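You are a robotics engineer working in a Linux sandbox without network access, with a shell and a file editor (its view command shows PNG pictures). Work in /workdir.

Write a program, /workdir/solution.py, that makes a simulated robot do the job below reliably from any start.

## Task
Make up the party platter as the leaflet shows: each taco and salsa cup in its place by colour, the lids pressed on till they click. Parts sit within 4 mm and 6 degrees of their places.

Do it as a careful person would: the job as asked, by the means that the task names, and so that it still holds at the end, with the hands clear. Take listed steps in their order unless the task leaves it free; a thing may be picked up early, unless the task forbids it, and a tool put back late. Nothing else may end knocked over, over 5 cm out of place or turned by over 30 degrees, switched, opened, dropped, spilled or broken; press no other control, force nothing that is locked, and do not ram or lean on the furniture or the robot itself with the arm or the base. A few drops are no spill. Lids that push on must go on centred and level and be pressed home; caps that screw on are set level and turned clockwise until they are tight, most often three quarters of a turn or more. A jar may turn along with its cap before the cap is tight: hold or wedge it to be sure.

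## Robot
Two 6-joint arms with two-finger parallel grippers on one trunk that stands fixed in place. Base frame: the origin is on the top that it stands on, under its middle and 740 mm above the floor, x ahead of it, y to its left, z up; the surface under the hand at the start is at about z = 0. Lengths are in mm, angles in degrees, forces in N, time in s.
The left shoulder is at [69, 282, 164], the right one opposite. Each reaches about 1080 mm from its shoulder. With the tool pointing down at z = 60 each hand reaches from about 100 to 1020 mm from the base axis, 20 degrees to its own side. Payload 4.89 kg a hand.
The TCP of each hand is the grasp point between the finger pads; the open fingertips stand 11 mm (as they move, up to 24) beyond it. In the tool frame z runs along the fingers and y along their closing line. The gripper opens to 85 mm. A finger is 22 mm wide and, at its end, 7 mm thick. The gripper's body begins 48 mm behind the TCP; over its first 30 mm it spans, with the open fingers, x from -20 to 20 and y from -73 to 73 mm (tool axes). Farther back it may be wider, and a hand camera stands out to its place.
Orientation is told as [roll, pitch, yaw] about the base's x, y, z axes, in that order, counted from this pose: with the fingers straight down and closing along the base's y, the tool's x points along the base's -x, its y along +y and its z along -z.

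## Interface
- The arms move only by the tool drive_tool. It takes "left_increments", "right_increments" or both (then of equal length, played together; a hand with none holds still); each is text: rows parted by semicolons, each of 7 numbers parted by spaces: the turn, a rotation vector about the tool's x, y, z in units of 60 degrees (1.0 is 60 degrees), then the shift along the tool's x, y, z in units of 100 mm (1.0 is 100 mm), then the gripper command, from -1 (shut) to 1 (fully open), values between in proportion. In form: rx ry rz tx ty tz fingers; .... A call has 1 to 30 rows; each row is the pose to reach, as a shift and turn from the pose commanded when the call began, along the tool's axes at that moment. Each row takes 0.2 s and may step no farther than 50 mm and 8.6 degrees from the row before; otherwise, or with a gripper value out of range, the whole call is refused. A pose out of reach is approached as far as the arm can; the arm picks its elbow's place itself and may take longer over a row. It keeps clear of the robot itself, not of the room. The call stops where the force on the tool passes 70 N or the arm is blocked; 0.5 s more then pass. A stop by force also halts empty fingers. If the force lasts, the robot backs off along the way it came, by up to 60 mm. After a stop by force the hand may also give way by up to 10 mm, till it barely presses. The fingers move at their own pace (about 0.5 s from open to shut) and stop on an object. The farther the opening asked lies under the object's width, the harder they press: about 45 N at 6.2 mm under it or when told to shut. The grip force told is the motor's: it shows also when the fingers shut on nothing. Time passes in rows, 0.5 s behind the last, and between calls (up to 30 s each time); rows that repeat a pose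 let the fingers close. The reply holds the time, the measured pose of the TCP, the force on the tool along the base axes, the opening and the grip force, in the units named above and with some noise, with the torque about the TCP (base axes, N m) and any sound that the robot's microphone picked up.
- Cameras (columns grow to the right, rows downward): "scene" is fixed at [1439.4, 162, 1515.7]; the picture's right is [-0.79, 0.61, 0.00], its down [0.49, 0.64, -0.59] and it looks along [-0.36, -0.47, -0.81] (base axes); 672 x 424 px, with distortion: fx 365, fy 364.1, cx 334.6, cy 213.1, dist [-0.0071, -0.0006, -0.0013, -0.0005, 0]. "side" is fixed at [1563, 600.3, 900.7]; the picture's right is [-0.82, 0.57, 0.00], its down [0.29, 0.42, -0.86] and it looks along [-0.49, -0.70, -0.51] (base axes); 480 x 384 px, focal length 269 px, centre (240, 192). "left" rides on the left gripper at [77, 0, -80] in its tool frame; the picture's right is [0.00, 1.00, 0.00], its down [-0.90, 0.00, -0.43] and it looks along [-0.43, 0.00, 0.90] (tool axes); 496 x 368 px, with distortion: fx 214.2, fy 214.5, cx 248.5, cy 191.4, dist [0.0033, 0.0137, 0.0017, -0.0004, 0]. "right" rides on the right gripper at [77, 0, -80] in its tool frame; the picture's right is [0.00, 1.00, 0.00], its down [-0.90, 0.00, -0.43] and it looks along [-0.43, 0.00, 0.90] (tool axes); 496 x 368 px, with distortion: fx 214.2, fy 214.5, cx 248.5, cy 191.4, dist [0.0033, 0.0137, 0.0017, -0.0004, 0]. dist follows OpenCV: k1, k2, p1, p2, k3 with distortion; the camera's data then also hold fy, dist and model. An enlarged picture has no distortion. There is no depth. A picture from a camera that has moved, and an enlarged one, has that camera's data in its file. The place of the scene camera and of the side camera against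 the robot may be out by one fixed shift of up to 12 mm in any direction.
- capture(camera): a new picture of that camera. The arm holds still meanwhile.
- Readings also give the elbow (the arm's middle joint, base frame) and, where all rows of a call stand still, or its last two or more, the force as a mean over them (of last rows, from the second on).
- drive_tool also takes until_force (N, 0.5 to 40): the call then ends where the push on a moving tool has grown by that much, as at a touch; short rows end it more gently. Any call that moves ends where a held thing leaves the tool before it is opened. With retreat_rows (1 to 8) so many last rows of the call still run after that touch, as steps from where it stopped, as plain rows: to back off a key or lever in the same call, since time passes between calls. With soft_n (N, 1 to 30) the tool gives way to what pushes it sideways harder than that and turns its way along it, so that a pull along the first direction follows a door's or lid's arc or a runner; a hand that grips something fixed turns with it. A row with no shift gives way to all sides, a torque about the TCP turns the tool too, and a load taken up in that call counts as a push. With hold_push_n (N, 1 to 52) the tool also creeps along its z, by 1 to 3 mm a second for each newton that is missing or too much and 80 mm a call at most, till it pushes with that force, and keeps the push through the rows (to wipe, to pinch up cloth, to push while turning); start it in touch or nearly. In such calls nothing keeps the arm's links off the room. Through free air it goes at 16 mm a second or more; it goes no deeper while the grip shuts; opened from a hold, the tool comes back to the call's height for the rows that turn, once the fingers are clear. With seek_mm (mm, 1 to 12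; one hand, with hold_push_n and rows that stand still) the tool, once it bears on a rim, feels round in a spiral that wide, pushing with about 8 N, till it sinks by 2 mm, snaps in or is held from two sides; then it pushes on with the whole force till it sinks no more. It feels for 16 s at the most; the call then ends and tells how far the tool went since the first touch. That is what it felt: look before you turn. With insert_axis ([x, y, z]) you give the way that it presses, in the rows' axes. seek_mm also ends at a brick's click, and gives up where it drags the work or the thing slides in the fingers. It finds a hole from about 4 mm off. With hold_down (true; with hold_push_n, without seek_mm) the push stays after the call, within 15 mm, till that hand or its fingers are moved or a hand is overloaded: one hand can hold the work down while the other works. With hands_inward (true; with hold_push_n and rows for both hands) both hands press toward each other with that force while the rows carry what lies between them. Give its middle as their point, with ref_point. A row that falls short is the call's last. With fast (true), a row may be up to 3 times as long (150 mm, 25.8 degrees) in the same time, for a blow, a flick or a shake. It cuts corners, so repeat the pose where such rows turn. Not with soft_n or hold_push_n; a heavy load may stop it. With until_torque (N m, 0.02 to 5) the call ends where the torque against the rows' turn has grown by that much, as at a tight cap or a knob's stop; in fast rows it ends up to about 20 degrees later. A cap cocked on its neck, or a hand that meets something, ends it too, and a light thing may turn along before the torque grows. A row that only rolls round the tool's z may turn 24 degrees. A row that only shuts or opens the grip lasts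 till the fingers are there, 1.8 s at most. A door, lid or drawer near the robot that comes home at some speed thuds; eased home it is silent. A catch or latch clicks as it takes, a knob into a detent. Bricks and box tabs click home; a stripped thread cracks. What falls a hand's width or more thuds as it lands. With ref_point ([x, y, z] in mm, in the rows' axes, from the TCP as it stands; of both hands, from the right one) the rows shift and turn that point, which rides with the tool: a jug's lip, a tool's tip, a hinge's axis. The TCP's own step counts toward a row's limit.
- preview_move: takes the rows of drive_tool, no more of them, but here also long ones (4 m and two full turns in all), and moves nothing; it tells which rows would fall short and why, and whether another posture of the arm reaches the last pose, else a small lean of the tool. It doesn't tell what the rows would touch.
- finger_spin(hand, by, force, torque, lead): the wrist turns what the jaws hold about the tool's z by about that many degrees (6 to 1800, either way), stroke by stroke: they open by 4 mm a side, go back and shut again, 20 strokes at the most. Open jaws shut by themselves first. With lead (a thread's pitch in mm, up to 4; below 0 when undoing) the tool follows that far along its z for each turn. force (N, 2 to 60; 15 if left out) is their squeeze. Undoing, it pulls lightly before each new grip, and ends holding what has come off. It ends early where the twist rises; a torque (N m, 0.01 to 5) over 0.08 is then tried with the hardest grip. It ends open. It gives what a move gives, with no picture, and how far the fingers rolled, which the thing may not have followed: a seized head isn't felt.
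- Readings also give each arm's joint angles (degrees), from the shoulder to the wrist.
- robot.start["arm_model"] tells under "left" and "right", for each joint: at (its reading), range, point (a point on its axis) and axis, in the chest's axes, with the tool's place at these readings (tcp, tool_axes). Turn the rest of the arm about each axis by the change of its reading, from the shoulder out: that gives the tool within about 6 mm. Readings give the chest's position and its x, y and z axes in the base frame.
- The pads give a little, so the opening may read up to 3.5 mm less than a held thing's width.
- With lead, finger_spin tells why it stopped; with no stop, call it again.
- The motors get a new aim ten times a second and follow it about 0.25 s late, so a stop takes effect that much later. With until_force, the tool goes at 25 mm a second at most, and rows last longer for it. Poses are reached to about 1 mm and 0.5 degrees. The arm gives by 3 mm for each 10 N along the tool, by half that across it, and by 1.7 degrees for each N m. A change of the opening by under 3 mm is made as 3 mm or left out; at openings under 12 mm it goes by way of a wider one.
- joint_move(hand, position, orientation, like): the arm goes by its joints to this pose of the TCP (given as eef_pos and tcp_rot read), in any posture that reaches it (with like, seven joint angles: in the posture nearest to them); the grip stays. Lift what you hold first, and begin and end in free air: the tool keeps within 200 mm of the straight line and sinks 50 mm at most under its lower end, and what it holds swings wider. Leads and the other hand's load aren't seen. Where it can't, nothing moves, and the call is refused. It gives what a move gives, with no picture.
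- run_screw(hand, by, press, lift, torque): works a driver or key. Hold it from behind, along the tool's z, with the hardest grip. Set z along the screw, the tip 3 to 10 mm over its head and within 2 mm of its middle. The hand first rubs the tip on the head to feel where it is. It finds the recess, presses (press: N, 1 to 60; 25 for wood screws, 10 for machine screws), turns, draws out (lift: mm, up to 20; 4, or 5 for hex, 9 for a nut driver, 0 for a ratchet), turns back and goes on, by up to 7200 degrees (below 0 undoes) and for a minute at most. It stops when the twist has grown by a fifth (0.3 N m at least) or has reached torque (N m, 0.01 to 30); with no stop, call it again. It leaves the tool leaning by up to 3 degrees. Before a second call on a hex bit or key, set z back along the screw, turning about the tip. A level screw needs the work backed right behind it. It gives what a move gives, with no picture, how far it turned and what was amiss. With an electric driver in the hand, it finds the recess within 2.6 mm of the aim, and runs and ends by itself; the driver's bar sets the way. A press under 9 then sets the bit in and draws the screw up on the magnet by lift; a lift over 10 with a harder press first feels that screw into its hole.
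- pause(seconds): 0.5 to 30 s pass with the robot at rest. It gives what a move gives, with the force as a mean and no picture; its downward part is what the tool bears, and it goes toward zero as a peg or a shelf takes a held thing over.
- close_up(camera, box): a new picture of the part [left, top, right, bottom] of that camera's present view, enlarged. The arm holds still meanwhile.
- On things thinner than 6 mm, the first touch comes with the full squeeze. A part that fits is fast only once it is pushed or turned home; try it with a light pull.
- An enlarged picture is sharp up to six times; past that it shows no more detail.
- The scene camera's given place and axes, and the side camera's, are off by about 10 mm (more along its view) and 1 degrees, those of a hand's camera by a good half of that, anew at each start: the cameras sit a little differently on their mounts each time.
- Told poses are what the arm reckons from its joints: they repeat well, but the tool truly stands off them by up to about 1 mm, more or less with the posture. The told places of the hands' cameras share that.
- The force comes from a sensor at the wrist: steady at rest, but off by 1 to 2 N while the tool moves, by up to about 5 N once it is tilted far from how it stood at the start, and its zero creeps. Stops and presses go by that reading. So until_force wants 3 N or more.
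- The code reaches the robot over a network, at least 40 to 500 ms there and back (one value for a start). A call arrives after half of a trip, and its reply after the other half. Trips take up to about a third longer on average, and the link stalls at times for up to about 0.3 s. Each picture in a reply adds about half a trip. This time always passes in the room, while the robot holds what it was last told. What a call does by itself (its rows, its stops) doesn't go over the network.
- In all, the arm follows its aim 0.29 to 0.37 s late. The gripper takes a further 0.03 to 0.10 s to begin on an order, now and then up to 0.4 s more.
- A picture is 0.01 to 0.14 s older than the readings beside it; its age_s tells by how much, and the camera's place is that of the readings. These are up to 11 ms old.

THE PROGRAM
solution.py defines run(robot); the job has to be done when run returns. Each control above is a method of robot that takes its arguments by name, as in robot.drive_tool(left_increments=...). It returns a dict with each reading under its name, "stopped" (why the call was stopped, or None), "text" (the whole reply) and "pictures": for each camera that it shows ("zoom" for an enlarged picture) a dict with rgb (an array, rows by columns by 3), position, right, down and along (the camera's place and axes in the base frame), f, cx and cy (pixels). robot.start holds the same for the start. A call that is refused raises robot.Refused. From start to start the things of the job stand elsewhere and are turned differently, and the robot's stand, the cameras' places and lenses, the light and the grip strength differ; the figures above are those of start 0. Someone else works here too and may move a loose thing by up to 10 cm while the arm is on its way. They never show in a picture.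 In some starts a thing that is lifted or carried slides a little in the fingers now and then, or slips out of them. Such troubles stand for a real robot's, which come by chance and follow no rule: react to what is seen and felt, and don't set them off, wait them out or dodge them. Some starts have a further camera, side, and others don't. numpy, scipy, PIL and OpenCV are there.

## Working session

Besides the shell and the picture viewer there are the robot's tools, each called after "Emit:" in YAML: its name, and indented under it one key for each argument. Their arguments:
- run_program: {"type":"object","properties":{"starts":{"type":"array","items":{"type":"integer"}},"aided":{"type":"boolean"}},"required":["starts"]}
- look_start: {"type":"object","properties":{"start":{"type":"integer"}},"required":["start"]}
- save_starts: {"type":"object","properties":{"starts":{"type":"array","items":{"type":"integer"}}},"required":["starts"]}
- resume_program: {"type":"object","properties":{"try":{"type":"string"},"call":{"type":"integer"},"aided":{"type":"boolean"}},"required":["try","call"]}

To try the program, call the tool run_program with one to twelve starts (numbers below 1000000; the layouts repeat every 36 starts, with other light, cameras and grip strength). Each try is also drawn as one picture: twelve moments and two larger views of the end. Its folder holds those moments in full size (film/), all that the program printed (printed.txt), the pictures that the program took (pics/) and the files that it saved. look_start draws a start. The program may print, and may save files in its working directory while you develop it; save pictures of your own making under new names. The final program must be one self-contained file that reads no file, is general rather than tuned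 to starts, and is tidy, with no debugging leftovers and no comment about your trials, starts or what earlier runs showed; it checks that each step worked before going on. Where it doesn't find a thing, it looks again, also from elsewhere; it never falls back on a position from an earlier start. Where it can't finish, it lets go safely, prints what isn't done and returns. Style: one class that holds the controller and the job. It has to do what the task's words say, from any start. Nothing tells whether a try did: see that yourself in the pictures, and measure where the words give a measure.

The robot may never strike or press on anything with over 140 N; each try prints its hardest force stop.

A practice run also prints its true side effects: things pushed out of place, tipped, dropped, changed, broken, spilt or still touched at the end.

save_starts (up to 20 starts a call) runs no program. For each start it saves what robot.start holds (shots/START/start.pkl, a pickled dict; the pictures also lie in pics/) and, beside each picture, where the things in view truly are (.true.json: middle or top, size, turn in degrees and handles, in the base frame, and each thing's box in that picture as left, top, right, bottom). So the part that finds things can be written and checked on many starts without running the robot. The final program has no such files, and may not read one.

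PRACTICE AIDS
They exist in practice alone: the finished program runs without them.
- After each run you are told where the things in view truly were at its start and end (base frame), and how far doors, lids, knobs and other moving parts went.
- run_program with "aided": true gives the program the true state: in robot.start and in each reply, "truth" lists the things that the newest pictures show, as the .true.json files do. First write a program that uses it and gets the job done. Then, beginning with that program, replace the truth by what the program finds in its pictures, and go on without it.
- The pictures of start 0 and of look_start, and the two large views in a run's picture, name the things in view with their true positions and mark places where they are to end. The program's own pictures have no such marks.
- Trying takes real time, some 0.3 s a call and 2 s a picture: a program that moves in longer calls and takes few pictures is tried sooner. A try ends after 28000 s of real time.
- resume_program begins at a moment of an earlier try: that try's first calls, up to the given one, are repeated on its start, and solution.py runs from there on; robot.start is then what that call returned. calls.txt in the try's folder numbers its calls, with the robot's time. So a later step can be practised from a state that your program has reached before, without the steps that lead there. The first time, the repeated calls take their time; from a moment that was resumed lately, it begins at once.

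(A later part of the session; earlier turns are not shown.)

```bash
cd /workdir && sed -n 400,800p dev/job.py
```

```text
        swing = np.arctan2(wrist[1], wrist[0]) + side * np.arcsin(133.7 / max(np.hypot(*wrist[:2]), 134))
        ahead, across = turn(np.degrees(swing)).T[:2]
        link = unit(np.cross(rot[:, 2], across))
        bend = wrist - 100 * link
        out, up = bend @ ahead, bend[2]
        span = np.hypot(out, up)
        if not 155 < span < 800 or out < 60 or up < 0 or side * np.degrees(swing) < (-22 if hand == "left" else -60):
            return np.inf
        roll = attitude(rot)[0]
        if link @ -rot[:, 0] < np.cos(np.radians(173)) or max(abs(roll), abs(roll - np.degrees(swing))) > 177:
            return np.inf
        if not self.station:
            return 0
        slope = np.arctan2(up, out) + np.arccos((425 ** 2 + span ** 2 - 392 ** 2) / (2 * 425 * span))
        edge, upper_arm = spot(self.station, LEAFLET_EDGE) - base, np.cos(slope) * ahead + np.sin(slope) * UP
        gaps = np.linalg.norm([np.cross(edge + side * 138 * across, upper_arm), edge - bend], axis=-1)
        room = min((gaps[0] - np.interp(edge @ upper_arm, *UPPER_ARM)).min(), gaps[1].min() - 47)
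        return np.interp(room, (-50, 2, 7, 15), (5400, 200, 32, 0)) + 6 * max(82 - out, 0)

    def routes(self, hand, start, end):
        """Ways between two poses that clear what lies between, straight or bent towards the shoulder, with a cost."""
        points = self.bulk(hand)
        inner = [(pos + 130 * unit((SHOULDERS[hand] - pos) * [1, 1, 0]), rot) for pos, rot in (start, end)]
        for bends in ([], inner[:1], inner[1:], inner):
            stops, height = [start, *bends, end], 56 + points[:, 2].max() if self.load else 140
            if self.platter:
                swept = np.concatenate([pos * [1, 1, 0] + points @ rot.T for pos, rot in ways(stops, 40)])
                height = max(height, self.overlap(swept, 10, self.load) + 9)
            for extra in (0, 40, 80, 120):
                yield (0.25 * extra + 12 * len(bends),
                       [(np.r_[pos[:2], max(pos[2], height + extra)], rot) for pos, rot in stops])

    def crowding(self, poses, part):
        """For tool poses at a part: how far each must rise to clear what is there, and a cost for being near it."""
        form = form_of(part)
        points = hand_points(form.opening, fingertip(form.width))
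        points = np.stack([pos + points @ rot.T for pos, rot in poses])
        rise, near = (np.maximum(self.overlap(points, margin, part) + form.spare, 0) for margin in (2.5, 8))
        return rise, 6 * rise + 40 * np.maximum(rise - 4, 0) + np.minimum(near, 12)

    def plan_grip(self, part, steady=None):
        """The best hand, tool pose and turns against the part; steady is a plan to keep to if it still serves."""
        form, plans, choices = form_of(part), [], []
        for yaw, roll, lean in product(form.yaws, form.rolls, form.leans):
            rot = part.rot @ turn(yaw, 0, roll) @ turn(0, lean) @ DOWN
            slant = tilt(rot @ DOWN)
            if slant > 46 or abs(rot[2, 1]) > 0.62:
                continue
            pos = spot(part, form.bearing * UP) + (form.bite - fingertip(form.width)) * rot[:, 2]
            direct = slant < 4 and lean == roll == 0 and (part.kind != "taco" or yaw == 0)
            cost = 0.4 * abs(lean) + 2 * max(-25 - lean, 0) + 0.2 * slant + 40 * abs(rot[2, 1])
            cost += 25 * (not direct) + 0.04 * abs(heading(rot @ DOWN))
            cost += 2 * (abs(abs(roll) - form.tilt) + abs(lean)) * (part.kind == "taco")
            plans.append(SimpleNamespace(pos=pos, rot=rot, roll=roll, lean=lean, direct=direct, cost=cost))
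        if not plans:
            raise Setback("it lies so that it can't be gripped")
        for plan, rise, cost in zip(plans, *self.crowding([(plan.pos, plan.rot) for plan in plans], part)):
            for hand in ("right", "left"):
                strain = max(self.strain(hand, *drawn_back(plan, by)) for by in (rise, HOVER))
                kept = steady and steady.hand == hand and np.trace(steady.rot.T @ plan.rot) > 2.993
                choices.append(moved(plan, hand=hand, pos=plan.pos + rise * UP,
                                     cost=plan.cost + cost + strain + 45 * (hand == "left") - 12 * bool(kept)))
        best = min(choices, key=lambda plan: plan.cost)
        if best.cost > 500:
            raise Setback("neither hand can get at it")
        return best

    def plan_rest(self, part, goal, tried):
        """A spot near a goal, away from those tried, where the right hand can take a part; the tool's turn there."""
        form, plan, taco, choices = form_of(part), part.plan, part.kind == "taco", []
        sliding = taco and fallen(part)
        roll, lean = plan.roll - np.sign(plan.roll) * SLIDING_TILT * sliding, np.clip(plan.lean, -25, 58)
        rots = [self.station.rot @ turn(yaw, 0, roll) @ turn(0, lean) @ DOWN
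                for yaw in ((-90, 90) if taco else (-135, -90, -45, 45, 90, 135))]
        for pos in spot(self.station, RAIL_SLOTS if taco else BOARD_SPOTS):
            nearest = min([apart(pos, other.pos) for other in self.others(part)] + [110])
            blocked = nearest < 45 if taco else self.overlap(pos + form.body, 10, part) > 1
            blocked = blocked or any(apart(pos, other) < 1.4 * form.width for other in tried)
            cost = 0.05 * apart(pos, goal) + (2 if sliding else 0.4) * (110 - nearest) + 400 * blocked
            cost += 3 * self.strain("right", pos + (KINDS[part.kind].bearing + 15) * UP, DOWN)
            feet = [pos + sliding * (5 * rot @ part.grip.rot[:, 2] + 20 * UP) for rot in rots]
            poses = [(self.pose_for(part, foot, rot), rot) for foot, rot in zip(feet, rots)]
            for foot, (at, rot), crowding in zip(feet, poses, self.crowding(poses, part)[1]):
                strain = max(self.strain(plan.hand, at + lift * UP, rot) for lift in (0, HOVER))
                twist = abs(attitude(rot)[0] - attitude(plan.rot)[0])
                choices.append((cost + crowding + strain + 0.02 * twist, foot, rot))
        return min(choices, key=lambda choice: choice[0])[1:]

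    @staticmethod
    def pose_for(part, pos, rot):
        """Where the TCP is when a held part stands at pos with the tool turned by rot."""
        body = spot(part.grip, form_of(part).body) @ rot.T
        foot = rot @ part.grip.pos
        return pos - np.r_[foot[:2], foot[2] if tilt(rot @ part.grip.rot) < 10 else body[:, 2].min()]

    # Pictures

    def look(self, hand):
        reply = self.robot.capture(camera=hand)
        self.clicked |= "snap" in str(reply.get("heard"))
        return self.make_view(hand, reply["pictures"][hand])

    def looks(self, hand, frame, poses):
        """Views from those of some poses that the hand can take."""
        views = []
        for pose in (self.tool_pose(frame, *pose) for pose in poses):
            if self.strain(hand, *pose) < 25:
                self.travel(hand, pose)
                views.append(self.look(hand))
        return views

    def make_view(self, hand, picture):
        """A picture with its camera's data and a mask of what the fingers leave clear."""
        rgb, rot = picture["rgb"].astype(np.float32), self.poses[hand][1]
        axes = np.stack([picture["right"], picture["down"], picture["along"]], 1)
        view = SimpleNamespace(
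            hand=hand, rgb=rgb, log=np.log(rgb + 10) - self.casts[hand], tones={},
            position=np.array(picture["position"], float), axes=Rotation.from_matrix(axes).as_matrix(),
            focal=np.array([picture["f"], picture.get("fy", picture["f"])]),
            centre=np.array([picture["cx"], picture["cy"]]), dist=np.array(picture.get("dist", np.zeros(5)), float),
            clear=np.zeros(rgb.shape[:2], np.uint8))
        self.poses[hand] = view.position - rot @ self.lenses[hand], rot
        view.clear[3:-3, 3:-3] = 1
        gap, tip = self.widths[hand] / 2, fingertip(self.widths[hand])
        profile = ((12, gap - 1.5, tip + 1.5), (12, gap + 9, tip + 1.5), (12, gap - 1.5, tip - 40),
                   (20, gap + 34, tip - 45), (20, 75, -50), (20, gap - 1.5, -50))
        for side in (-1, 1):
            corners = np.array([(end * x, side * y, z) for end in (-1, 1) for x, y, z in profile])
            pixels = self.project(view, self.poses[hand][0] + corners @ rot.T)
            cv2.fillConvexPoly(view.clear, cv2.convexHull(np.int32(pixels)), 0)
        return view

    def camera(self, view, nudge=0):
        """The camera's place and axes, corrected for how it sits on its mount."""
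        mount = self.mounts[view.hand] + nudge
        return view.position + view.axes @ mount[:3], view.axes @ spin(mount[3:])

    def project(self, view, points, nudge=0):
        position, axes = self.camera(view, nudge)
        seen = (points - position) @ axes
        flat = seen[..., :2] / np.maximum(seen[..., 2:], 1)
        x, y = flat[..., 0], flat[..., 1]
        k1, k2, p1, p2, k3 = view.dist
        r2 = np.minimum(x * x + y * y, 3)
        scale = 1 + r2 * (k1 + r2 * (k2 + r2 * k3))
        cross = np.clip(2 * x * y, -3, 3)
        bent = np.stack([x * scale + p1 * cross + p2 * (r2 + 2 * np.minimum(x * x, 3)),
                         y * scale + p2 * cross + p1 * (r2 + 2 * np.minimum(y * y, 3))], -1)
        return np.clip(view.centre + view.focal * bent, -5000, 5000)

    @staticmethod
    def scale(view, part):
        """Pixels to the millimetre where a part is."""
        return view.focal[0] / max((part.pos + 20 * UP - view.position) @ view.axes[:, 2], 60)

    @staticmethod
    def sample(image, pixels, how=cv2.INTER_LINEAR):
        grid = np.atleast_2d(pixels[..., 0]).astype(np.float32), np.atleast_2d(pixels[..., 1]).astype(np.float32)
        return cv2.remap(image, *grid, how).reshape(pixels.shape[:-1] + image.shape[2:])

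    def in_clear(self, view, pixels):
        return self.sample(view.clear, pixels, cv2.INTER_NEAREST) > 0

    def flatten(self, view, image, z, cell, half=330):
        """An image laid on the level plane at height z, what is clear of it, and the plane's points."""
        position, axes = self.camera(view)
        middle = position + axes[:, 2] * min((z - position[2]) / min(axes[2, 2], -0.3), 400)
        half = np.clip(1.5 * (position[2] - z), 80, half)
        steps = np.arange(-half, half, cell)
        grid = np.stack(np.meshgrid(middle[0] + steps, middle[1] + steps, [z], indexing="ij"), -1)[:, :, 0]
        pixels = self.project(view, grid)
        return self.sample(image, pixels), cv2.erode(np.uint8(self.in_clear(view, pixels)), np.ones((5, 5))), grid

    def tone(self, view, name):
        """A grey image in which the named kind of surface is bright."""
        if name not in view.tones:
            weights, logarithmic, _ = TONES[name]
            colours = view.log if logarithmic else view.rgb * np.exp(-self.casts[view.hand]) / 150
            image = colours @ np.float32(weights) if weights else view.rgb.max(2) / 150
            view.tones[name] = cv2.GaussianBlur(image, (0, 0), 0.7)
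        return view.tones[name]

    def tint(self, view, pixels):
        """The middle tint (red and blue against green) at some pixels; None if they are hidden."""
        values = self.sample(view.log, pixels)[self.in_clear(view, pixels)]
        return np.median(values[:, ::2] - values[:, 1:2], 0) if len(values) >= min(len(pixels) / 2, 40) else None

    # Fitting outlines to pictures

    def outlines(self, view, part):
        """For each contour of a part: its points, their pixels, their normals there and its tone."""
        if part.kind == "platter":
            points, normals = spot(part, PLATTER_POINTS), PLATTER_NORMALS @ part.rot.T
            keep = (((self.camera(view)[0] - points) * normals).sum(1) > 0) | (PLATTER_POINTS[:, 2] != RIM_Z)
            pixels = self.project(view, points)
            across = unit((self.project(view, points + np.cross(UP, normals)) - pixels)[:, ::-1] * [1, -1])
            across *= np.sign(((self.project(view, points + normals) - pixels) * across).sum(1))[:, None]
            yield PLATTER_POINTS[keep], pixels[keep], across[keep], "light"
            return
        for shape, tone, count in form_of(part).contours:
            pixels = self.project(view, spot(part, shape))
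            hull = cv2.convexHull(np.float32(pixels), returnPoints=False)[:, 0]
            hull = np.r_[hull, hull[0]]
            length = np.r_[0, np.cumsum(np.linalg.norm(np.diff(pixels[hull], axis=0), axis=1))]
            marks = np.linspace(0, length[-1], count, endpoint=False)
            points = np.stack([np.interp(marks, length, shape[hull, axis]) for axis in range(3)], 1)
            pixels = self.project(view, spot(part, points))
            along = np.roll(pixels, -1, 0) - np.roll(pixels, 1, 0)
            yield points, pixels, unit(along[:, ::-1] * [1, -1]), tone or part.colour

    def edges(self, view, part, reach):
        """A part's points in view, the edge found beside each one, its normal, its strength and its distance."""
        found = []
        reach = max(1.5, reach * self.scale(view, part))
        for points, pixels, normals, tone in self.outlines(view, part):
            steps = np.arange(-reach - 0.75, reach + 0.76, 0.25)
            line, along = pixels[:, None] + steps[:, None] * normals[:, None], normals[:, None, ::-1] * [1, -1]
            left, centre, right = self.sample(self.tone(view, tone), np.concatenate([line - along, line, line + along]),
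                                              cv2.INTER_CUBIC).reshape(3, *line.shape[:2])
            values = (left + centre + right) / 3
            drop, steps = values[:, :-4] - values[:, 4:], steps[3:-3]
            straight = np.exp(-((left - right)[:, 3:-3] / (0.9 * np.abs(drop[:, 1:-1]) + 1e-6)) ** 2)
            if tone == "clear":
                drop = np.maximum(drop, -0.5 * drop)
            before, middle, after = drop[:, :-2], drop[:, 1:-1], drop[:, 2:]
            peak = (middle > before) & (middle >= after) & (middle > 0)
            strength = peak * straight * np.abs(middle) / (np.abs(middle) + TONES[tone][2])
            best = (strength * np.exp(-0.5 * (steps / reach) ** 2)).argmax(1)
            pick = np.arange(len(best)), best
            bend = np.minimum(before[pick] + after[pick] - 2 * middle[pick], -1e-6)
            offset = steps[best] + np.clip((before[pick] - after[pick]) / bend, -1, 1) / 8
            keep, edge = self.in_clear(view, pixels), pixels + offset[:, None] * normals
            found.append([item[keep] for item in (points, edge, normals, strength[pick], offset)])
        return [np.concatenate(items) for items in zip(*found)]

    def support(self, view, part):
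        """The share of a part's outline that a view bears out, marked down for outlines that chance edges fit well."""
        *_, strength, offset = self.edges(view, part, 2)
        borne = np.minimum(1.8 * strength, 1) * np.exp(-(offset / max(1, 0.7 * self.scale(view, part))) ** 2)
        share = borne.sum() / max(len(offset), 150 if part.kind == "platter" else form_of(part).least_points)
        return share - 0.07 * (part.colour == "white") - 0.1 * fallen(part)

    def fit(self, views, part, give, reaches=(4, 3, 2, 1.5, 1), mount_give=(0,) * 6, seen=None):
        """A copy of a part, moved until its outline lies on the edges in the views.

        give is how far it may be expected to shift along and turn about level axes with its heading; with
        mount_give the camera's mount is corrected too. seen holds edges to begin with, if they are known already.
        """
        start, axes, give = part, turn(heading(part.rot)), np.r_[give, mount_give].astype(float)
        free, change, applied = np.flatnonzero(give), np.zeros(12), np.zeros(6)

        def changed(change):
            return moved(start, pos=start.pos + axes @ change[:3], rot=spin(axes @ change[3:6]) @ start.rot)

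        def misses(change):
            trial, nudge = changed(change), change[6:] - applied
            return np.concatenate([((self.project(view, spot(trial, points), nudge) - found) * normals).sum(1)
                                   for view, (points, found, normals, _, _) in zip(views, edges)])

        for reach in reaches:
            edges, seen = seen or [self.edges(view, part, reach) for view in views], None
            strength = np.concatenate([edge[3] for edge in edges])
            miss, prior = misses(change), give[free] ** -2
            slope = np.stack([misses(change + 0.05 * np.eye(12)[index]) - miss for index in free], 1) / 0.05
            for _ in range(4):
                weight = strength ** 2 / (1 + (miss / (0.15 + 0.25 * reach * max(1, self.scale(views[-1], part)))) ** 2)
                step = np.linalg.solve(slope.T @ (weight[:, None] * slope) + np.diag(prior),
                                       slope.T @ (weight * miss) + prior * change[free])
                change[free] -= step
                miss = miss - slope @ step
            part = changed(change)
            self.mounts[views[0].hand] += change[6:] - applied
            applied = change[6:].copy()
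        return moved(part, support=np.mean(sorted(self.support(view, part) for view in views)[-2:]))

    def slide(self, view, part, radius):
        """A copy of a part, shifted sideways to where its outline meets the most edges."""
        steps = np.linspace(-radius, radius, 17)
        shifts = np.array([(x, y, 0) for x in steps for y in steps])
        score = -0.1 * np.linalg.norm(shifts, axis=1) / radius
        moves = self.project(view, part.pos + shifts) - self.project(view, part.pos)
        width = max(1.0, 0.7 * np.linalg.norm(moves[1] - moves[0]))
        for _, pixels, normals, tone in self.outlines(view, part):
            at, image = pixels + moves[:, None], self.tone(view, tone)
            drop = self.sample(image, at - width * normals) - self.sample(image, at + width * normals)
            drop = np.maximum(drop, -0.5 * drop if tone == "clear" else 0)
            score += (drop / (drop + 3 * TONES[tone][2]) * self.in_clear(view, at)).mean(1)
        return moved(part, pos=part.pos + shifts[score.argmax()])

    # Finding the platter

    def spot_platter(self, view, near=None):
        """The platter's pose as one view shows it: anywhere, or close to a pose known already."""
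        cell, sights = 2.5, []
        for lift in (-12, 0, 12):
            light, clear, grid = self.flatten(view, self.tone(view, "light"), RIM_Z + lift, cell, 420)
            slope = np.stack(np.gradient(cv2.GaussianBlur(light, (0, 0), 1.0)), -1) * clear[..., None]
            slope /= np.linalg.norm(slope, axis=-1, keepdims=True) + 0.06
            slope = cv2.copyMakeBorder(slope, 100, 100, 100, 100, cv2.BORDER_CONSTANT)
            matches = []
            for yaw in [heading(near.rot)] if near else range(-39, 40, 3):
                stencil = np.zeros((201, 201, 2), np.float32)
                cells = np.int32(np.round(PLATTER_POINTS @ turn(yaw).T / cell)) + 100
                np.add.at(stencil, (cells[:, 0], cells[:, 1]), -(PLATTER_NORMALS @ turn(yaw).T)[:, :2])
                match = cv2.matchTemplate(slope, stencil, cv2.TM_CCORR) * (apart(grid, near.pos) < 28 if near else 1)
                matches.append((match.max(), yaw, np.unravel_index(match.argmax(), match.shape)))
            _, yaw, index = max(matches)
            guess = thing("platter", None, grid[index] - RIM_Z * UP, turn(yaw))
            sights.append(self.fit([view], guess, [20, 20, 10, 1, 1, 5], (5, 4, 3, 2, 1.5)))
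        return max(sights, key=lambda sight: sight.support)

    def find_platter(self):
        """The platter's rough pose, from the first lookout that shows it."""
        for lookout in PLATTER_LOOKOUTS:
            self.travel("right", self.tool_pose(None, *lookout))
            sight = self.spot_platter(self.look("right"))
            if sight.support > 0.45:
                return thing("platter", None, sight.pos * [1, 1, 0], turn(heading(sight.rot)))
        raise Setback("the platter wasn't found")

    def calibrate(self, views, give):
        """Corrects a camera's mount and white balance from its views of the platter; returns the platter's pose."""
        sights = [self.spot_platter(view, self.platter) for view in views]
        least = 0.8 * max([sight.support for sight in sights] + [0.55])
        good = [(view, self.edges(view, sight, 1.5)) for view, sight in zip(views, sights) if sight.support >= least]
        if len(good) < 2:
            raise Setback("the platter didn't show well enough to calibrate a camera")
        shown, seen = zip(*good)
        platter = self.fit(shown, self.platter, give, (40, 3, 2, 1.5, 1.5), [8, 8, 12, 1, 1, 1], seen)
        steel = spot(platter, [(x, y, 45) for x in range(-80, 0, 10) for y in range(-160, 161, 7)])
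        tints = [self.tint(view, self.project(view, steel)) for view in shown]
        cast = np.insert(np.median([tint for tint in tints if tint is not None], 0), 1, 0).astype(np.float32)
        self.casts[views[0].hand] += cast
        for view in views:
            view.log -= cast
        return platter

    def read_labels(self, views, labels, colours):
        """Shares out the colours among the labels, each given as points on it."""
        likeness = np.zeros((len(labels), len(colours)))
        for row, points in enumerate(labels):
            tints = [self.tint(view, self.project(view, spot(self.platter, points))) for view in views]
            tint = max((tint for tint in tints if tint is not None), key=np.linalg.norm, default=np.zeros(2))
            likeness[row] = [tint @ turn(HUES[name])[:2, 0] if name in HUES else 0 for name in colours]
        return [colours[column] for column in linear_sum_assignment(likeness, maximize=True)[1]]

    def set_up(self):
        """Finds the platter, calibrates both cameras on it and lists its places in the leaflet's order."""
        self.platter = self.station = self.find_platter()
        views = self.looks("right", self.platter, CALIBRATION_POSES)
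        self.platter = self.station = self.calibrate(views, [20, 20, 0, 0, 0, 5])
        self.calibrate(self.looks("left", None, LEFT_CALIBRATION_POSES), [0.5, 0.5, 0, 0, 0, 0.1])
        tacos = self.read_labels(views, SLOT_LABELS, KINDS["taco"].colours * 2)
        cups = self.read_labels(views, RING_LABELS, KINDS["cup"].colours)
        listed = ([("taco", colour, (SLOT_X, y, SLOT_Z)) for colour, y in zip(tacos, SLOT_YS)]
                  + [("cup", colour, (RING_X, y, RING_Z)) for colour, y in zip(cups, RING_YS)]
                  + [("lid", None, (RING_X, y, LID_Z)) for y in RING_YS])
        self.places = [SimpleNamespace(kind=kind, colour=colour, offset=offset, pos=spot(self.platter, offset))
                       for kind, colour, offset in listed]

    def platter_stays(self, view):
        """Whether a view shows the platter where it was."""
        sight = self.fit([view], self.platter, [5, 5, 0, 0, 0, 1])
        return sight.support > 0.14 and apart(sight.pos, self.platter.pos) < 3

    def follow_platter(self):
        """Measures the platter afresh; its places and what is in them go with it."""
        rough = self.find_platter()
        platter = self.fit(self.looks("right", rough, CALIBRATION_POSES[:3]), rough, [10, 10, 0, 0, 0, 3])
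        for item in self.places + [part for part in self.parts if part.place]:
            item.pos = spot(platter, (item.pos - self.platter.pos) @ self.platter.rot)
        for part in (part for part in self.parts if part.place):
            part.rot = platter.rot @ self.platter.rot.T @ part.rot
        self.platter = platter

    # Finding parts

    def strips(self, view, colour, z):
        """The middle and the heading, either way round, of each taco-long patch of a colour near height z."""
        log, clear, grid = self.flatten(view, view.log, z, CELL)
        grain, gap = (2, 15) if colour == "lettuce" else (7, 1)
        mask = has_colour(log[..., ::2] - log[..., 1:2], colour) * clear
        mask = cv2.morphologyEx(mask, cv2.MORPH_OPEN, np.ones((grain, grain)))
        joined = cv2.dilate(mask, cv2.getStructuringElement(cv2.MORPH_ELLIPSE, (gap, gap)))
        count, labels = cv2.connectedComponents(joined)
        for blob in (grid[labels * mask == label] for label in range(1, count)):
            if len(blob) * CELL ** 2 > 200:
                axis = np.r_[np.linalg.eigh(np.cov(blob[:, :2].T))[1][:, 1], 0]
                along = (blob - blob.mean(0)) @ axis
                for flip in (0, 180) if 55 < np.ptp(along) < 150 else ():
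                    yield (blob.mean(0) + axis * (along.min() + along.max()) / 2,
                           np.degrees(np.arctan2(axis[1], axis[0])) + flip)

    def discs(self, view, tone, radius, z):
        """The middles of the likeliest discs of a tone and radius that a view shows near height z."""
        image, clear, grid = self.flatten(view, self.tone(view, tone), z, CELL)
        slope = np.stack(np.gradient(cv2.GaussianBlur(image, (0, 0), 0.7)), -1)
        size = np.linalg.norm(slope, axis=-1, keepdims=True)
        offsets = np.stack(np.mgrid[-24:25, -24:25], -1) * CELL
        band = np.exp(-0.5 * ((np.linalg.norm(offsets, axis=-1, keepdims=True) - radius) / 2) ** 2)
        field, stencil = unit(slope), -unit(offsets)
```

```bash
cd /workdir && sed -n 800,1200p dev/job.py
```

```text
        field, stencil = unit(slope), -unit(offsets)
        if tone == "clear":
            # Doubling the angles makes an edge count whichever side is the brighter.
            field, stencil = (np.stack([v[..., 0] ** 2 - v[..., 1] ** 2, 2 * v[..., 0] * v[..., 1]], -1)
                              for v in (field, stencil))
        field *= size / (size + TONES[tone][2]) * clear[..., None]
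        match = cv2.matchTemplate(np.float32(field), np.float32(stencil * band / band.sum()), cv2.TM_CCORR)
        for _ in range(8):
            row, column = np.unravel_index(match.argmax(), match.shape)
            if match[row, column] < 0.22:
                return
            yield grid[row + 24, column + 24]
            cv2.circle(match, (int(column), int(row)), 20, 0, -1)

    def guesses(self, view, like, upset):
        """For each thing in a view that may be like a part: the poses it may have, at rest or else upset."""
        def guess(middle, offset, yaw=0, lying=False):
            rot = turn(yaw, 0, FALLEN[like.kind].tilt if lying else 0)
            return thing(like.kind, like.colour, middle - rot @ offset, rot)

        foot = like.pos[2]
        if like.kind == "lid":
            return [[guess(pos, 6 * UP)] for pos in self.discs(view, "clear", 29, foot + 6) if not upset]
        if like.kind == "cup" and upset:
            return [[guess(pos - 6 * UP, 14 * UP, yaw, True) for yaw in range(0, 360, 30)]
                    for tone in sorted({like.colour, "white"}) for pos in self.discs(view, tone, 24, BOARD_Z + 28)]
        if like.kind == "cup":
            return [[guess(pos, 28 * UP)] for pos in self.discs(view, like.colour, 24, foot + 28)]
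        standing = self.strips(view, "lettuce", (PERCH_Z if upset else foot) + 47)
        lying = [strip for z in (38, 76) if upset for strip in self.strips(view, like.colour, z)]
        return ([[guess(pos, (0, 12, 32), yaw, True)] for pos, yaw in lying]
                + [[guess(pos, 47 * UP, yaw)] for pos, yaw in standing])

    def shows_colour(self, view, part):
        """Whether a part has its colour just inside its outline; a fallen cup shows it faintly, through its wall."""
        if part.kind == "cup" and fallen(part):
            band = spot(part, circle(23.5, 23))
            pixels, gain = self.project(view, band[band[:, 2] > band[:, 2].mean() + 8]), 4 if part.colour in HUES else 1
        else:
            _, pixels, normals, _ = next(self.outlines(view, part))
            pixels, gain = pixels - (2.5 if part.kind == "taco" else 7) * self.scale(view, part) * normals, 1
        tint = self.tint(view, pixels)
        return tint is not None and has_colour(gain * tint, part.colour)

    def match(self, view, guess, radius):
        """The part that a view shows within radius of a guess, or None."""
        give = [10, 10, 4, 4, 4, 4 * fallen(guess)]
        if guess.kind == "taco":
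            give = [10] * 6 if guess.pos[2] > PERCH_Z - 20 and not fallen(guess) else [10, 10, 3, 1, 1, 10]
        part = self.fit([view], self.slide(view, guess, radius), give)
        return part if part.support > 0.3 and self.shows_colour(view, part) else None

    def matches(self, view, like, upset, known, within=np.inf):
        """The parts like one, and within a distance of it, that a view shows besides the known ones."""
        radius = 16 if like.kind == "taco" or upset else 8
        for starts in self.guesses(view, like, upset):
            found = [self.match(view, start, radius) for start in starts
                     if apart(start.pos, like.pos) < within and not self.taken(start, known)]
            if any(found):
                yield max(filter(None, found), key=lambda match: match.support)

    def refine(self, views, part):
        """The pose that best explains some views of a part, found in the last: at rest unless it clearly leans."""
        form = form_of(part)
        views = [view for view in views if self.in_clear(view, self.project(view, spot(part, form.body))).mean() > 0.5]
        if not views:
            return moved(part, support=0)
        sight_line = part.pos - views[-1].position
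        pos = part.pos + (self.rest_height(part) + form.foot - part.pos[2]) * sight_line / sight_line[2]
        if fallen(part):
            rot = turn(np.degrees(np.arctan2(part.rot[0, 2], -part.rot[1, 2])), 0, form.tilt)
            level = self.fit(views, moved(part, pos=pos, rot=rot), [10, 10, 0.3, 0, 0, 10])
            rolls = (-25, 0, 25) if part.kind == "taco" and level.support < 0.7 else ()
            starts = [level] + [moved(part, rot=part.rot @ turn(0, 0, roll)) for roll in rolls]
            leaning = [self.fit(views, start, [10, 10, 6, 8, 8, 10]) for start in starts]
        elif part.kind == "taco":
            starts = [moved(part, pos=pos, rot=turn(heading(part.rot) + flip)) for flip in (0, 180)]
            level = max((self.fit(views, start, [10, 10, 0.7, 0, 0, 10]) for start in starts),
                        key=lambda option: option.support + 0.02 * (option.rot[:, 0] @ part.rot[:, 0]))
            starts = [level] + [moved(part, rot=part.rot @ turn(flip)) for flip in (0, 180) if level.support < 0.7]
            leaning = [self.fit(views, start, [10, 10, 6, 8, 8, 10]) for start in starts]
        else:
            level = self.fit(views, moved(part, pos=pos, rot=np.eye(3)), [10, 10, 0.3, 0, 0, 0])
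            rots = [part.rot] + [spin(18 * axis) for axis in circle(1, 0, 4)] if level.support < 0.8 else []
            leaning = [self.fit(views, moved(part, rot=rot), [10, 10, 6, 10, 10, 0]) for rot in rots]
        leaning = [one for one in leaning if tilt(one.rot) > form.level or abs(one.pos[2] - level.pos[2]) > 7
                   or one.support > level.support + 0.25]
        best = max([level] + leaning, key=lambda option: option.support + 0.08 * (option is level))
        return moved(best, views=views)

    def taken(self, part, others):
        """Whether a find may really be some other thing: a known part, a ring or a picture on the leaflet."""
        local = (part.pos - self.station.pos) @ self.station.rot
        if part.kind != "taco" and part.colour not in HUES:
            others = others + [place for place in self.places if place.kind == "cup"]
        return (local[0] < -125 and abs(local[1]) < 215) or any(apart(part.pos, other.pos) < 30 for other in others)

    def locate(self, view, part):
        """Brings a part's pose up to date from a close view, also if it has been moved; False if it doesn't show."""
        twins = [other for other in self.others(part) if other.kind == part.kind]
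        for searches in [(False, True)] if fallen(part) else [(False,), (True,)]:
            near = None if searches[0] else self.match(view, part, 12)
            finds = [find for upset in searches for find in self.matches(view, part, upset, self.others(part), 140)]
            find = max(filter(None, [near] + finds), key=lambda one: one.support + 0.15 * (one is near), default=None)
            if find:
                find = self.refine(part.views[-1:] * bool(apart(find.pos, part.pos) < 6) + [view], find)
            if find and find.support >= CREDIBLE and all(apart(find.pos, twin.pos) > 20 for twin in twins):
                part.pos, part.rot, part.support, part.views = find.pos, find.rot, find.support, find.views
                return True
        return False

    def find_again(self, hand, part):
        """Looks for a part round its last pose, from where a hand is and then from other sides."""
        if self.locate(self.look(hand), part):
            return True
        frame = moved(self.station, pos=part.pos * [1, 1, 0])
        return any(self.locate(view, part) for pose in SECOND_LOOKS for view in self.looks(hand, frame, [pose]))

    def survey(self):
        """Looks over the station with both hands, each time from other sides, and lists the loose parts."""
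        swing = (0, -45, 45, -90)[self.surveys % 4]
        self.surveys += 1
        views, finds = [], []
        for hand, poses in SURVEY_POSES.items():
            views += self.looks(hand, self.station, np.add(poses, (0, 0, 0, swing, 0)))
        self.parts = [part for part in self.parts if part.place or self.taken(part, [])]
        for upset, least in ((False, CERTAIN), (True, CREDIBLE)):
            wanted = [thing(kind, colour, BOARD_Z * UP) for kind in KINDS for colour in sorted(set(self.missing(kind)))]
            for like, view in product(wanted, views):
                known = self.parts + [find for find in finds if find.support > CERTAIN]
                finds += [self.refine([other for other in views if other is not view] + [view], match)
                          for match in self.matches(view, like, upset, known)]
            for find in sorted(finds, key=lambda find: -find.support):
                if find.support > least and find.colour in self.missing(find.kind) and not self.taken(find, self.parts):
                    self.parts.append(find)

    def missing(self, kind):
        """The colours of the parts of a kind whose whereabouts aren't known."""
        colours = [place.colour for place in self.places if place.kind == kind]
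        for part in self.parts:
            if part.kind == kind:
                colours.remove(part.colour)
        return colours

    # Handling parts

    def pick_up(self, part):
        """Comes down on a part, looking at it all the way, and grips it; returns the grip's plan."""
        plan, stage = self.plan_grip(part), "high"
        for _ in range(12):
            hand, form, touched = plan.hand, form_of(part), False
            if stage == "high":
                self.openings[hand] = form.opening
                self.travel(hand, drawn_back(plan, HOVER))
            elif stage == "low":
                self.drive(hand, [drawn_back(plan, HOVER), drawn_back(plan, form.low)])
            else:
                self.drive(hand, [drawn_back(plan, form.low)])
                touched = self.drive(hand, [(plan.pos, plan.rot)], 5, until_force=4)
            seen = self.locate(self.look(hand), part)
            if not seen and stage == "high":
                raise Setback("it isn't where it was seen")
            before, plan = plan, self.plan_grip(part, plan)
            same = seen and plan.hand == hand and form_of(part) is form and np.trace(plan.rot.T @ before.rot) > 2.97
            shift = apart(plan.pos, before.pos)
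            if stage == "down" and same and shift < 3.5 and self.poses[hand][0][2] < plan.pos[2] + 3.5:
                if touched:
                    self.lift(hand, 1.5)
                break
            stage = {"high": "low", "low": "down", "down": "high"}[stage] if same and shift < 15 else "high"
        else:
            raise Setback("the fingers didn't get round it")
        self.release = form.opening
        self.set_fingers(hand, form.squeeze)
        if not self.gripping(hand) or abs(self.widths[hand] - form.width) > 5:
            raise Setback("the fingers didn't close on it")
        (pos, rot), held = self.poses[hand], plan.rot.T @ part.rot
        bearing = (spot(part, form.bearing * UP) - pos) @ rot * [1, 0, 1]
        part.grip = SimpleNamespace(pos=bearing - form.bearing * held[:, 2], rot=held)
        part.plan, part.views, self.load = plan, [], part
        return plan

    def follow_load(self, hand):
        pos, rot = self.poses[hand]
        self.load.pos, self.load.rot = pos + rot @ self.load.grip.pos, rot @ self.load.grip.rot

    def check_grip(self, view):
        """Measures how far the load has slid in the fingers."""
        part, (pos, rot) = self.load, self.poses[view.hand]
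        self.follow_load(view.hand)
        seen = self.fit([view], part, [1.2, 1.2, 2, 2, 2, 0.5], (3, 2, 1.5, 1))
        if seen.support > CREDIBLE:
            part.grip.pos = (seen.pos - pos) @ rot

    def set_down(self, hand, pos, rot, height):
        """Lowers the load to pos, by touch from a height over it; tells whether nothing held it up."""
        end = self.pose_for(self.load, pos, rot)
        if apart(self.poses[hand][0], end) > 8:
            self.travel(hand, (end + height * UP, rot))
        else:
            self.drive(hand, [(np.r_[end[:2], self.poses[hand][0][2]], rot), (end + height * UP, rot)], 15)
        self.drive(hand, [(end - 3 * UP, rot)], 2.5, until_force=3)
        return self.poses[hand][0][2] < end[2] + 7

    def put_in(self, place):
        """Sets the right hand's load in its place, after a look at how it is held and at the platter."""
        # A clear lid is looked at in front of the platter, where the plain board shows through it.
        offset = {"taco": (0, 0, 62), "cup": (0, 0, 22), "lid": (62, 0, 12)}[place.kind]
        measured = False
        for _ in range(3):
            rot = self.platter.rot @ DOWN
            self.travel("right", (self.pose_for(self.load, place.pos + self.platter.rot @ offset, rot), rot))
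            view = self.look("right")
            self.check_grip(view)
            if not measured and not self.platter_stays(view):
                self.follow_platter()
                measured = True
            elif self.set_down("right", place.pos, rot, 16):
                return
        raise Setback("it doesn't go down into its place")

    def put_aside(self, hand, goal):
        """Sets the load down on a free spot near a goal; where something holds it up, on another."""
        tried = []
        for _ in range(4):
            pos, rot = self.plan_rest(self.load, goal, tried)
            if self.set_down(hand, pos, rot, 60):
                return
            tried.append(pos)

    def let_go(self, hand):
        """Opens the fingers, if they are shut on a part or were, and draws them off it along their length."""
        if self.load:
            self.follow_load(hand)
            part, self.load = self.load, None
            part.pos = np.r_[part.pos[:2], self.rest_height(part)]
        opening, self.release = self.release, None
        if opening:
            self.set_fingers(hand, opening)
        pos, rot = self.poses[hand]
        back = pos - 30 * rot[:, 2]
        self.drive(hand, [(back, rot), (back + np.clip(150 - back[2], 0, 55) * UP, rot)])

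    def recover(self, hand):
        """Ends a move that went wrong: what the hand still holds is set down on a free spot."""
        try:
            if self.load and self.gripping(hand):
                self.put_aside(hand, self.poses[hand][0])
        except Setback as setback:
            print("Setting it down:", setback)
        self.let_go(hand)

    def bring(self, part, place):
        """Moves a part to its place or, if the grip is awkward, to where the right hand can take it well.

        Tells whether the part is seen afterwards; one that isn't has to be searched for.
        """
        try:
            plan = self.pick_up(part)
            self.draw_in(plan.hand)
            if plan.hand == "right" and plan.direct:
                self.put_in(place)
            else:
                self.put_aside(plan.hand, place.pos)
            self.let_go(plan.hand)
        except Setback as setback:
            print(f"Moving the {self.name(place)}: {setback}")
            self.recover(self.working)
        seen = self.find_again(self.working, part)
        self.parts = self.others(part) + [part] * seen
        return seen

    def press(self, lid, place):
        """Presses a lid that lies on its cup, harder step by step, till it clicks."""
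        rot, top = self.platter.rot @ DOWN, place.pos + (12 + fingertip(20)) * UP
        self.openings["right"] = 20
        self.travel("right", (top + 50 * UP, rot))
        self.set_fingers("right", 20)
        self.drive("right", [(top + 12 * UP, rot)])
        touched = self.drive("right", [(top - 6 * UP, rot)], 1.5, until_force=4)
        level = touched and self.poses["right"][0][2] < top[2] + 2.2
        for _ in range(10 * level):
            if self.clicked or self.reading["right_ft_force"][2] > 50:
                break
            pos, facing = self.poses["right"]
            self.drive("right", [(pos - 3 * UP, facing)] * 3, 1.5, until_force=40)
        lid.place, self.parts = place if self.clicked else None, self.others(lid) + [lid] * touched
        self.lift("right", 80)

    # The job

    @staticmethod
    def name(place):
        return f"{place.colour} {place.kind}" if place.colour else place.kind

    def seated(self, part, place, tolerance):
        """Whether a part is in its place as far as is known; whether a lid lies level there is left to the touch."""
        off, above = apart(part.pos, place.pos), abs(part.pos[2] - place.pos[2])
        if part.kind == "lid":
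            return off < 5 and above < 10
        turned = abs(wrap(2 * (heading(part.rot) - heading(self.platter.rot)))) / 2 if part.kind == "taco" else 0
        return off < tolerance + 0.7 * (part.kind == "cup") and above < 5 and max(turned, tilt(part.rot)) < 5

    def content(self, place):
        return next((part for part in self.parts if part.place is place), None)

    def fill(self, place):
        """Works on a place till the right part is seen in it or, for a lid, has clicked."""
        self.clicked, last_survey = False, self.surveys + 4
        for attempt in range(ATTEMPTS):
            if attempt in (3, 6) or place.colour in self.missing(place.kind) and self.surveys < last_survey:
                self.survey()
            while not self.loose(place) and self.surveys < last_survey:
                self.survey()
            if not self.loose(place):
                return
            part = min(self.loose(place), key=lambda part: apart(part.pos, place.pos))
            seen = self.bring(part, place)
            seated = self.seated(part, place, min(2.2 + 0.4 * attempt, 3.3))
            if place.kind == "lid" and seated and not self.clicked:
                self.press(part, place)
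            if self.clicked if place.kind == "lid" else seen and seated:
                part.place, self.parts = place, self.others(part) + [part]
                return

    def loose(self, place):
        return [part for part in self.parts if self.name(part) == self.name(place) and not part.place]

    def covered(self, part):
        return any(other.kind == "lid" and apart(other.pos, part.pos) < 30 for other in self.parts)

    def strays(self, kind):
        """Looks over the platter; returns the placed parts of a kind that neither of two views shows in place."""
        placed = [part for part in self.parts if part.kind == kind and part.place and not self.covered(part)]
        strays = []
        for y in RING_YS:
            doubtful = [part for part in placed if abs(part.place.offset[1] - y) <= 50]
            for pose in ((25, y, 160, 0, 0), (45, y, 150, 25, 0)):
                for view in self.looks("right", self.platter, [pose] if doubtful else []):
                    if not self.platter_stays(view):
                        self.follow_platter()
                    doubtful = [part for part in doubtful
                                if not (self.locate(view, part) and self.seated(part, part.place, 3.3))]
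            strays += doubtful
        return strays

    def arrange(self, kind):
        """Fills the places for a kind of part in their order, then checks them all and puts right what is amiss."""
        for _ in range(3):
            for place in self.places:
                if place.kind == kind and not self.content(place):
                    self.fill(place)
            strays = self.strays(kind)
            if not strays:
                return
            for part in strays:
                part.place = None

    def close_cups(self):
        """Presses a lid onto each open cup that is in its ring, where the cup has come to stand."""
        for ring, place in zip(self.places[-6:-3], self.places[-3:]):
            cup = self.content(ring)
            if cup and not self.content(place):
                place.pos = np.r_[cup.pos[:2], LID_Z]
                self.fill(place)

    def undone(self):
        return [self.name(place) for place in self.places if not self.content(place)] if self.places else ["everything"]

    def withdraw(self):
        """Sets down what is still held and parks the hand that was at work."""
        try:
            if self.load:
                self.recover(self.working)
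            self.park()
        except Setback as setback:
            print("Drawing back:", setback)

    def run(self):
        """Follows the leaflet's steps, twice if something is left; tacos can slide, so they are checked again last."""
        for _ in range(2):
            try:
                if not self.places:
                    self.set_up()
                self.arrange("taco")
                self.arrange("cup")
                self.close_cups()
                self.arrange("taco")
            except Exception as trouble:  # whatever it is, the hand still has to let go and draw back
                print("Interrupted:", repr(trouble))
            self.withdraw()
            if not self.undone():
                print("The platter is made up.")
                return
        print("Not done:", ", ".join(self.undone()))


def run(robot):
    PlatterJob(robot).run()
```

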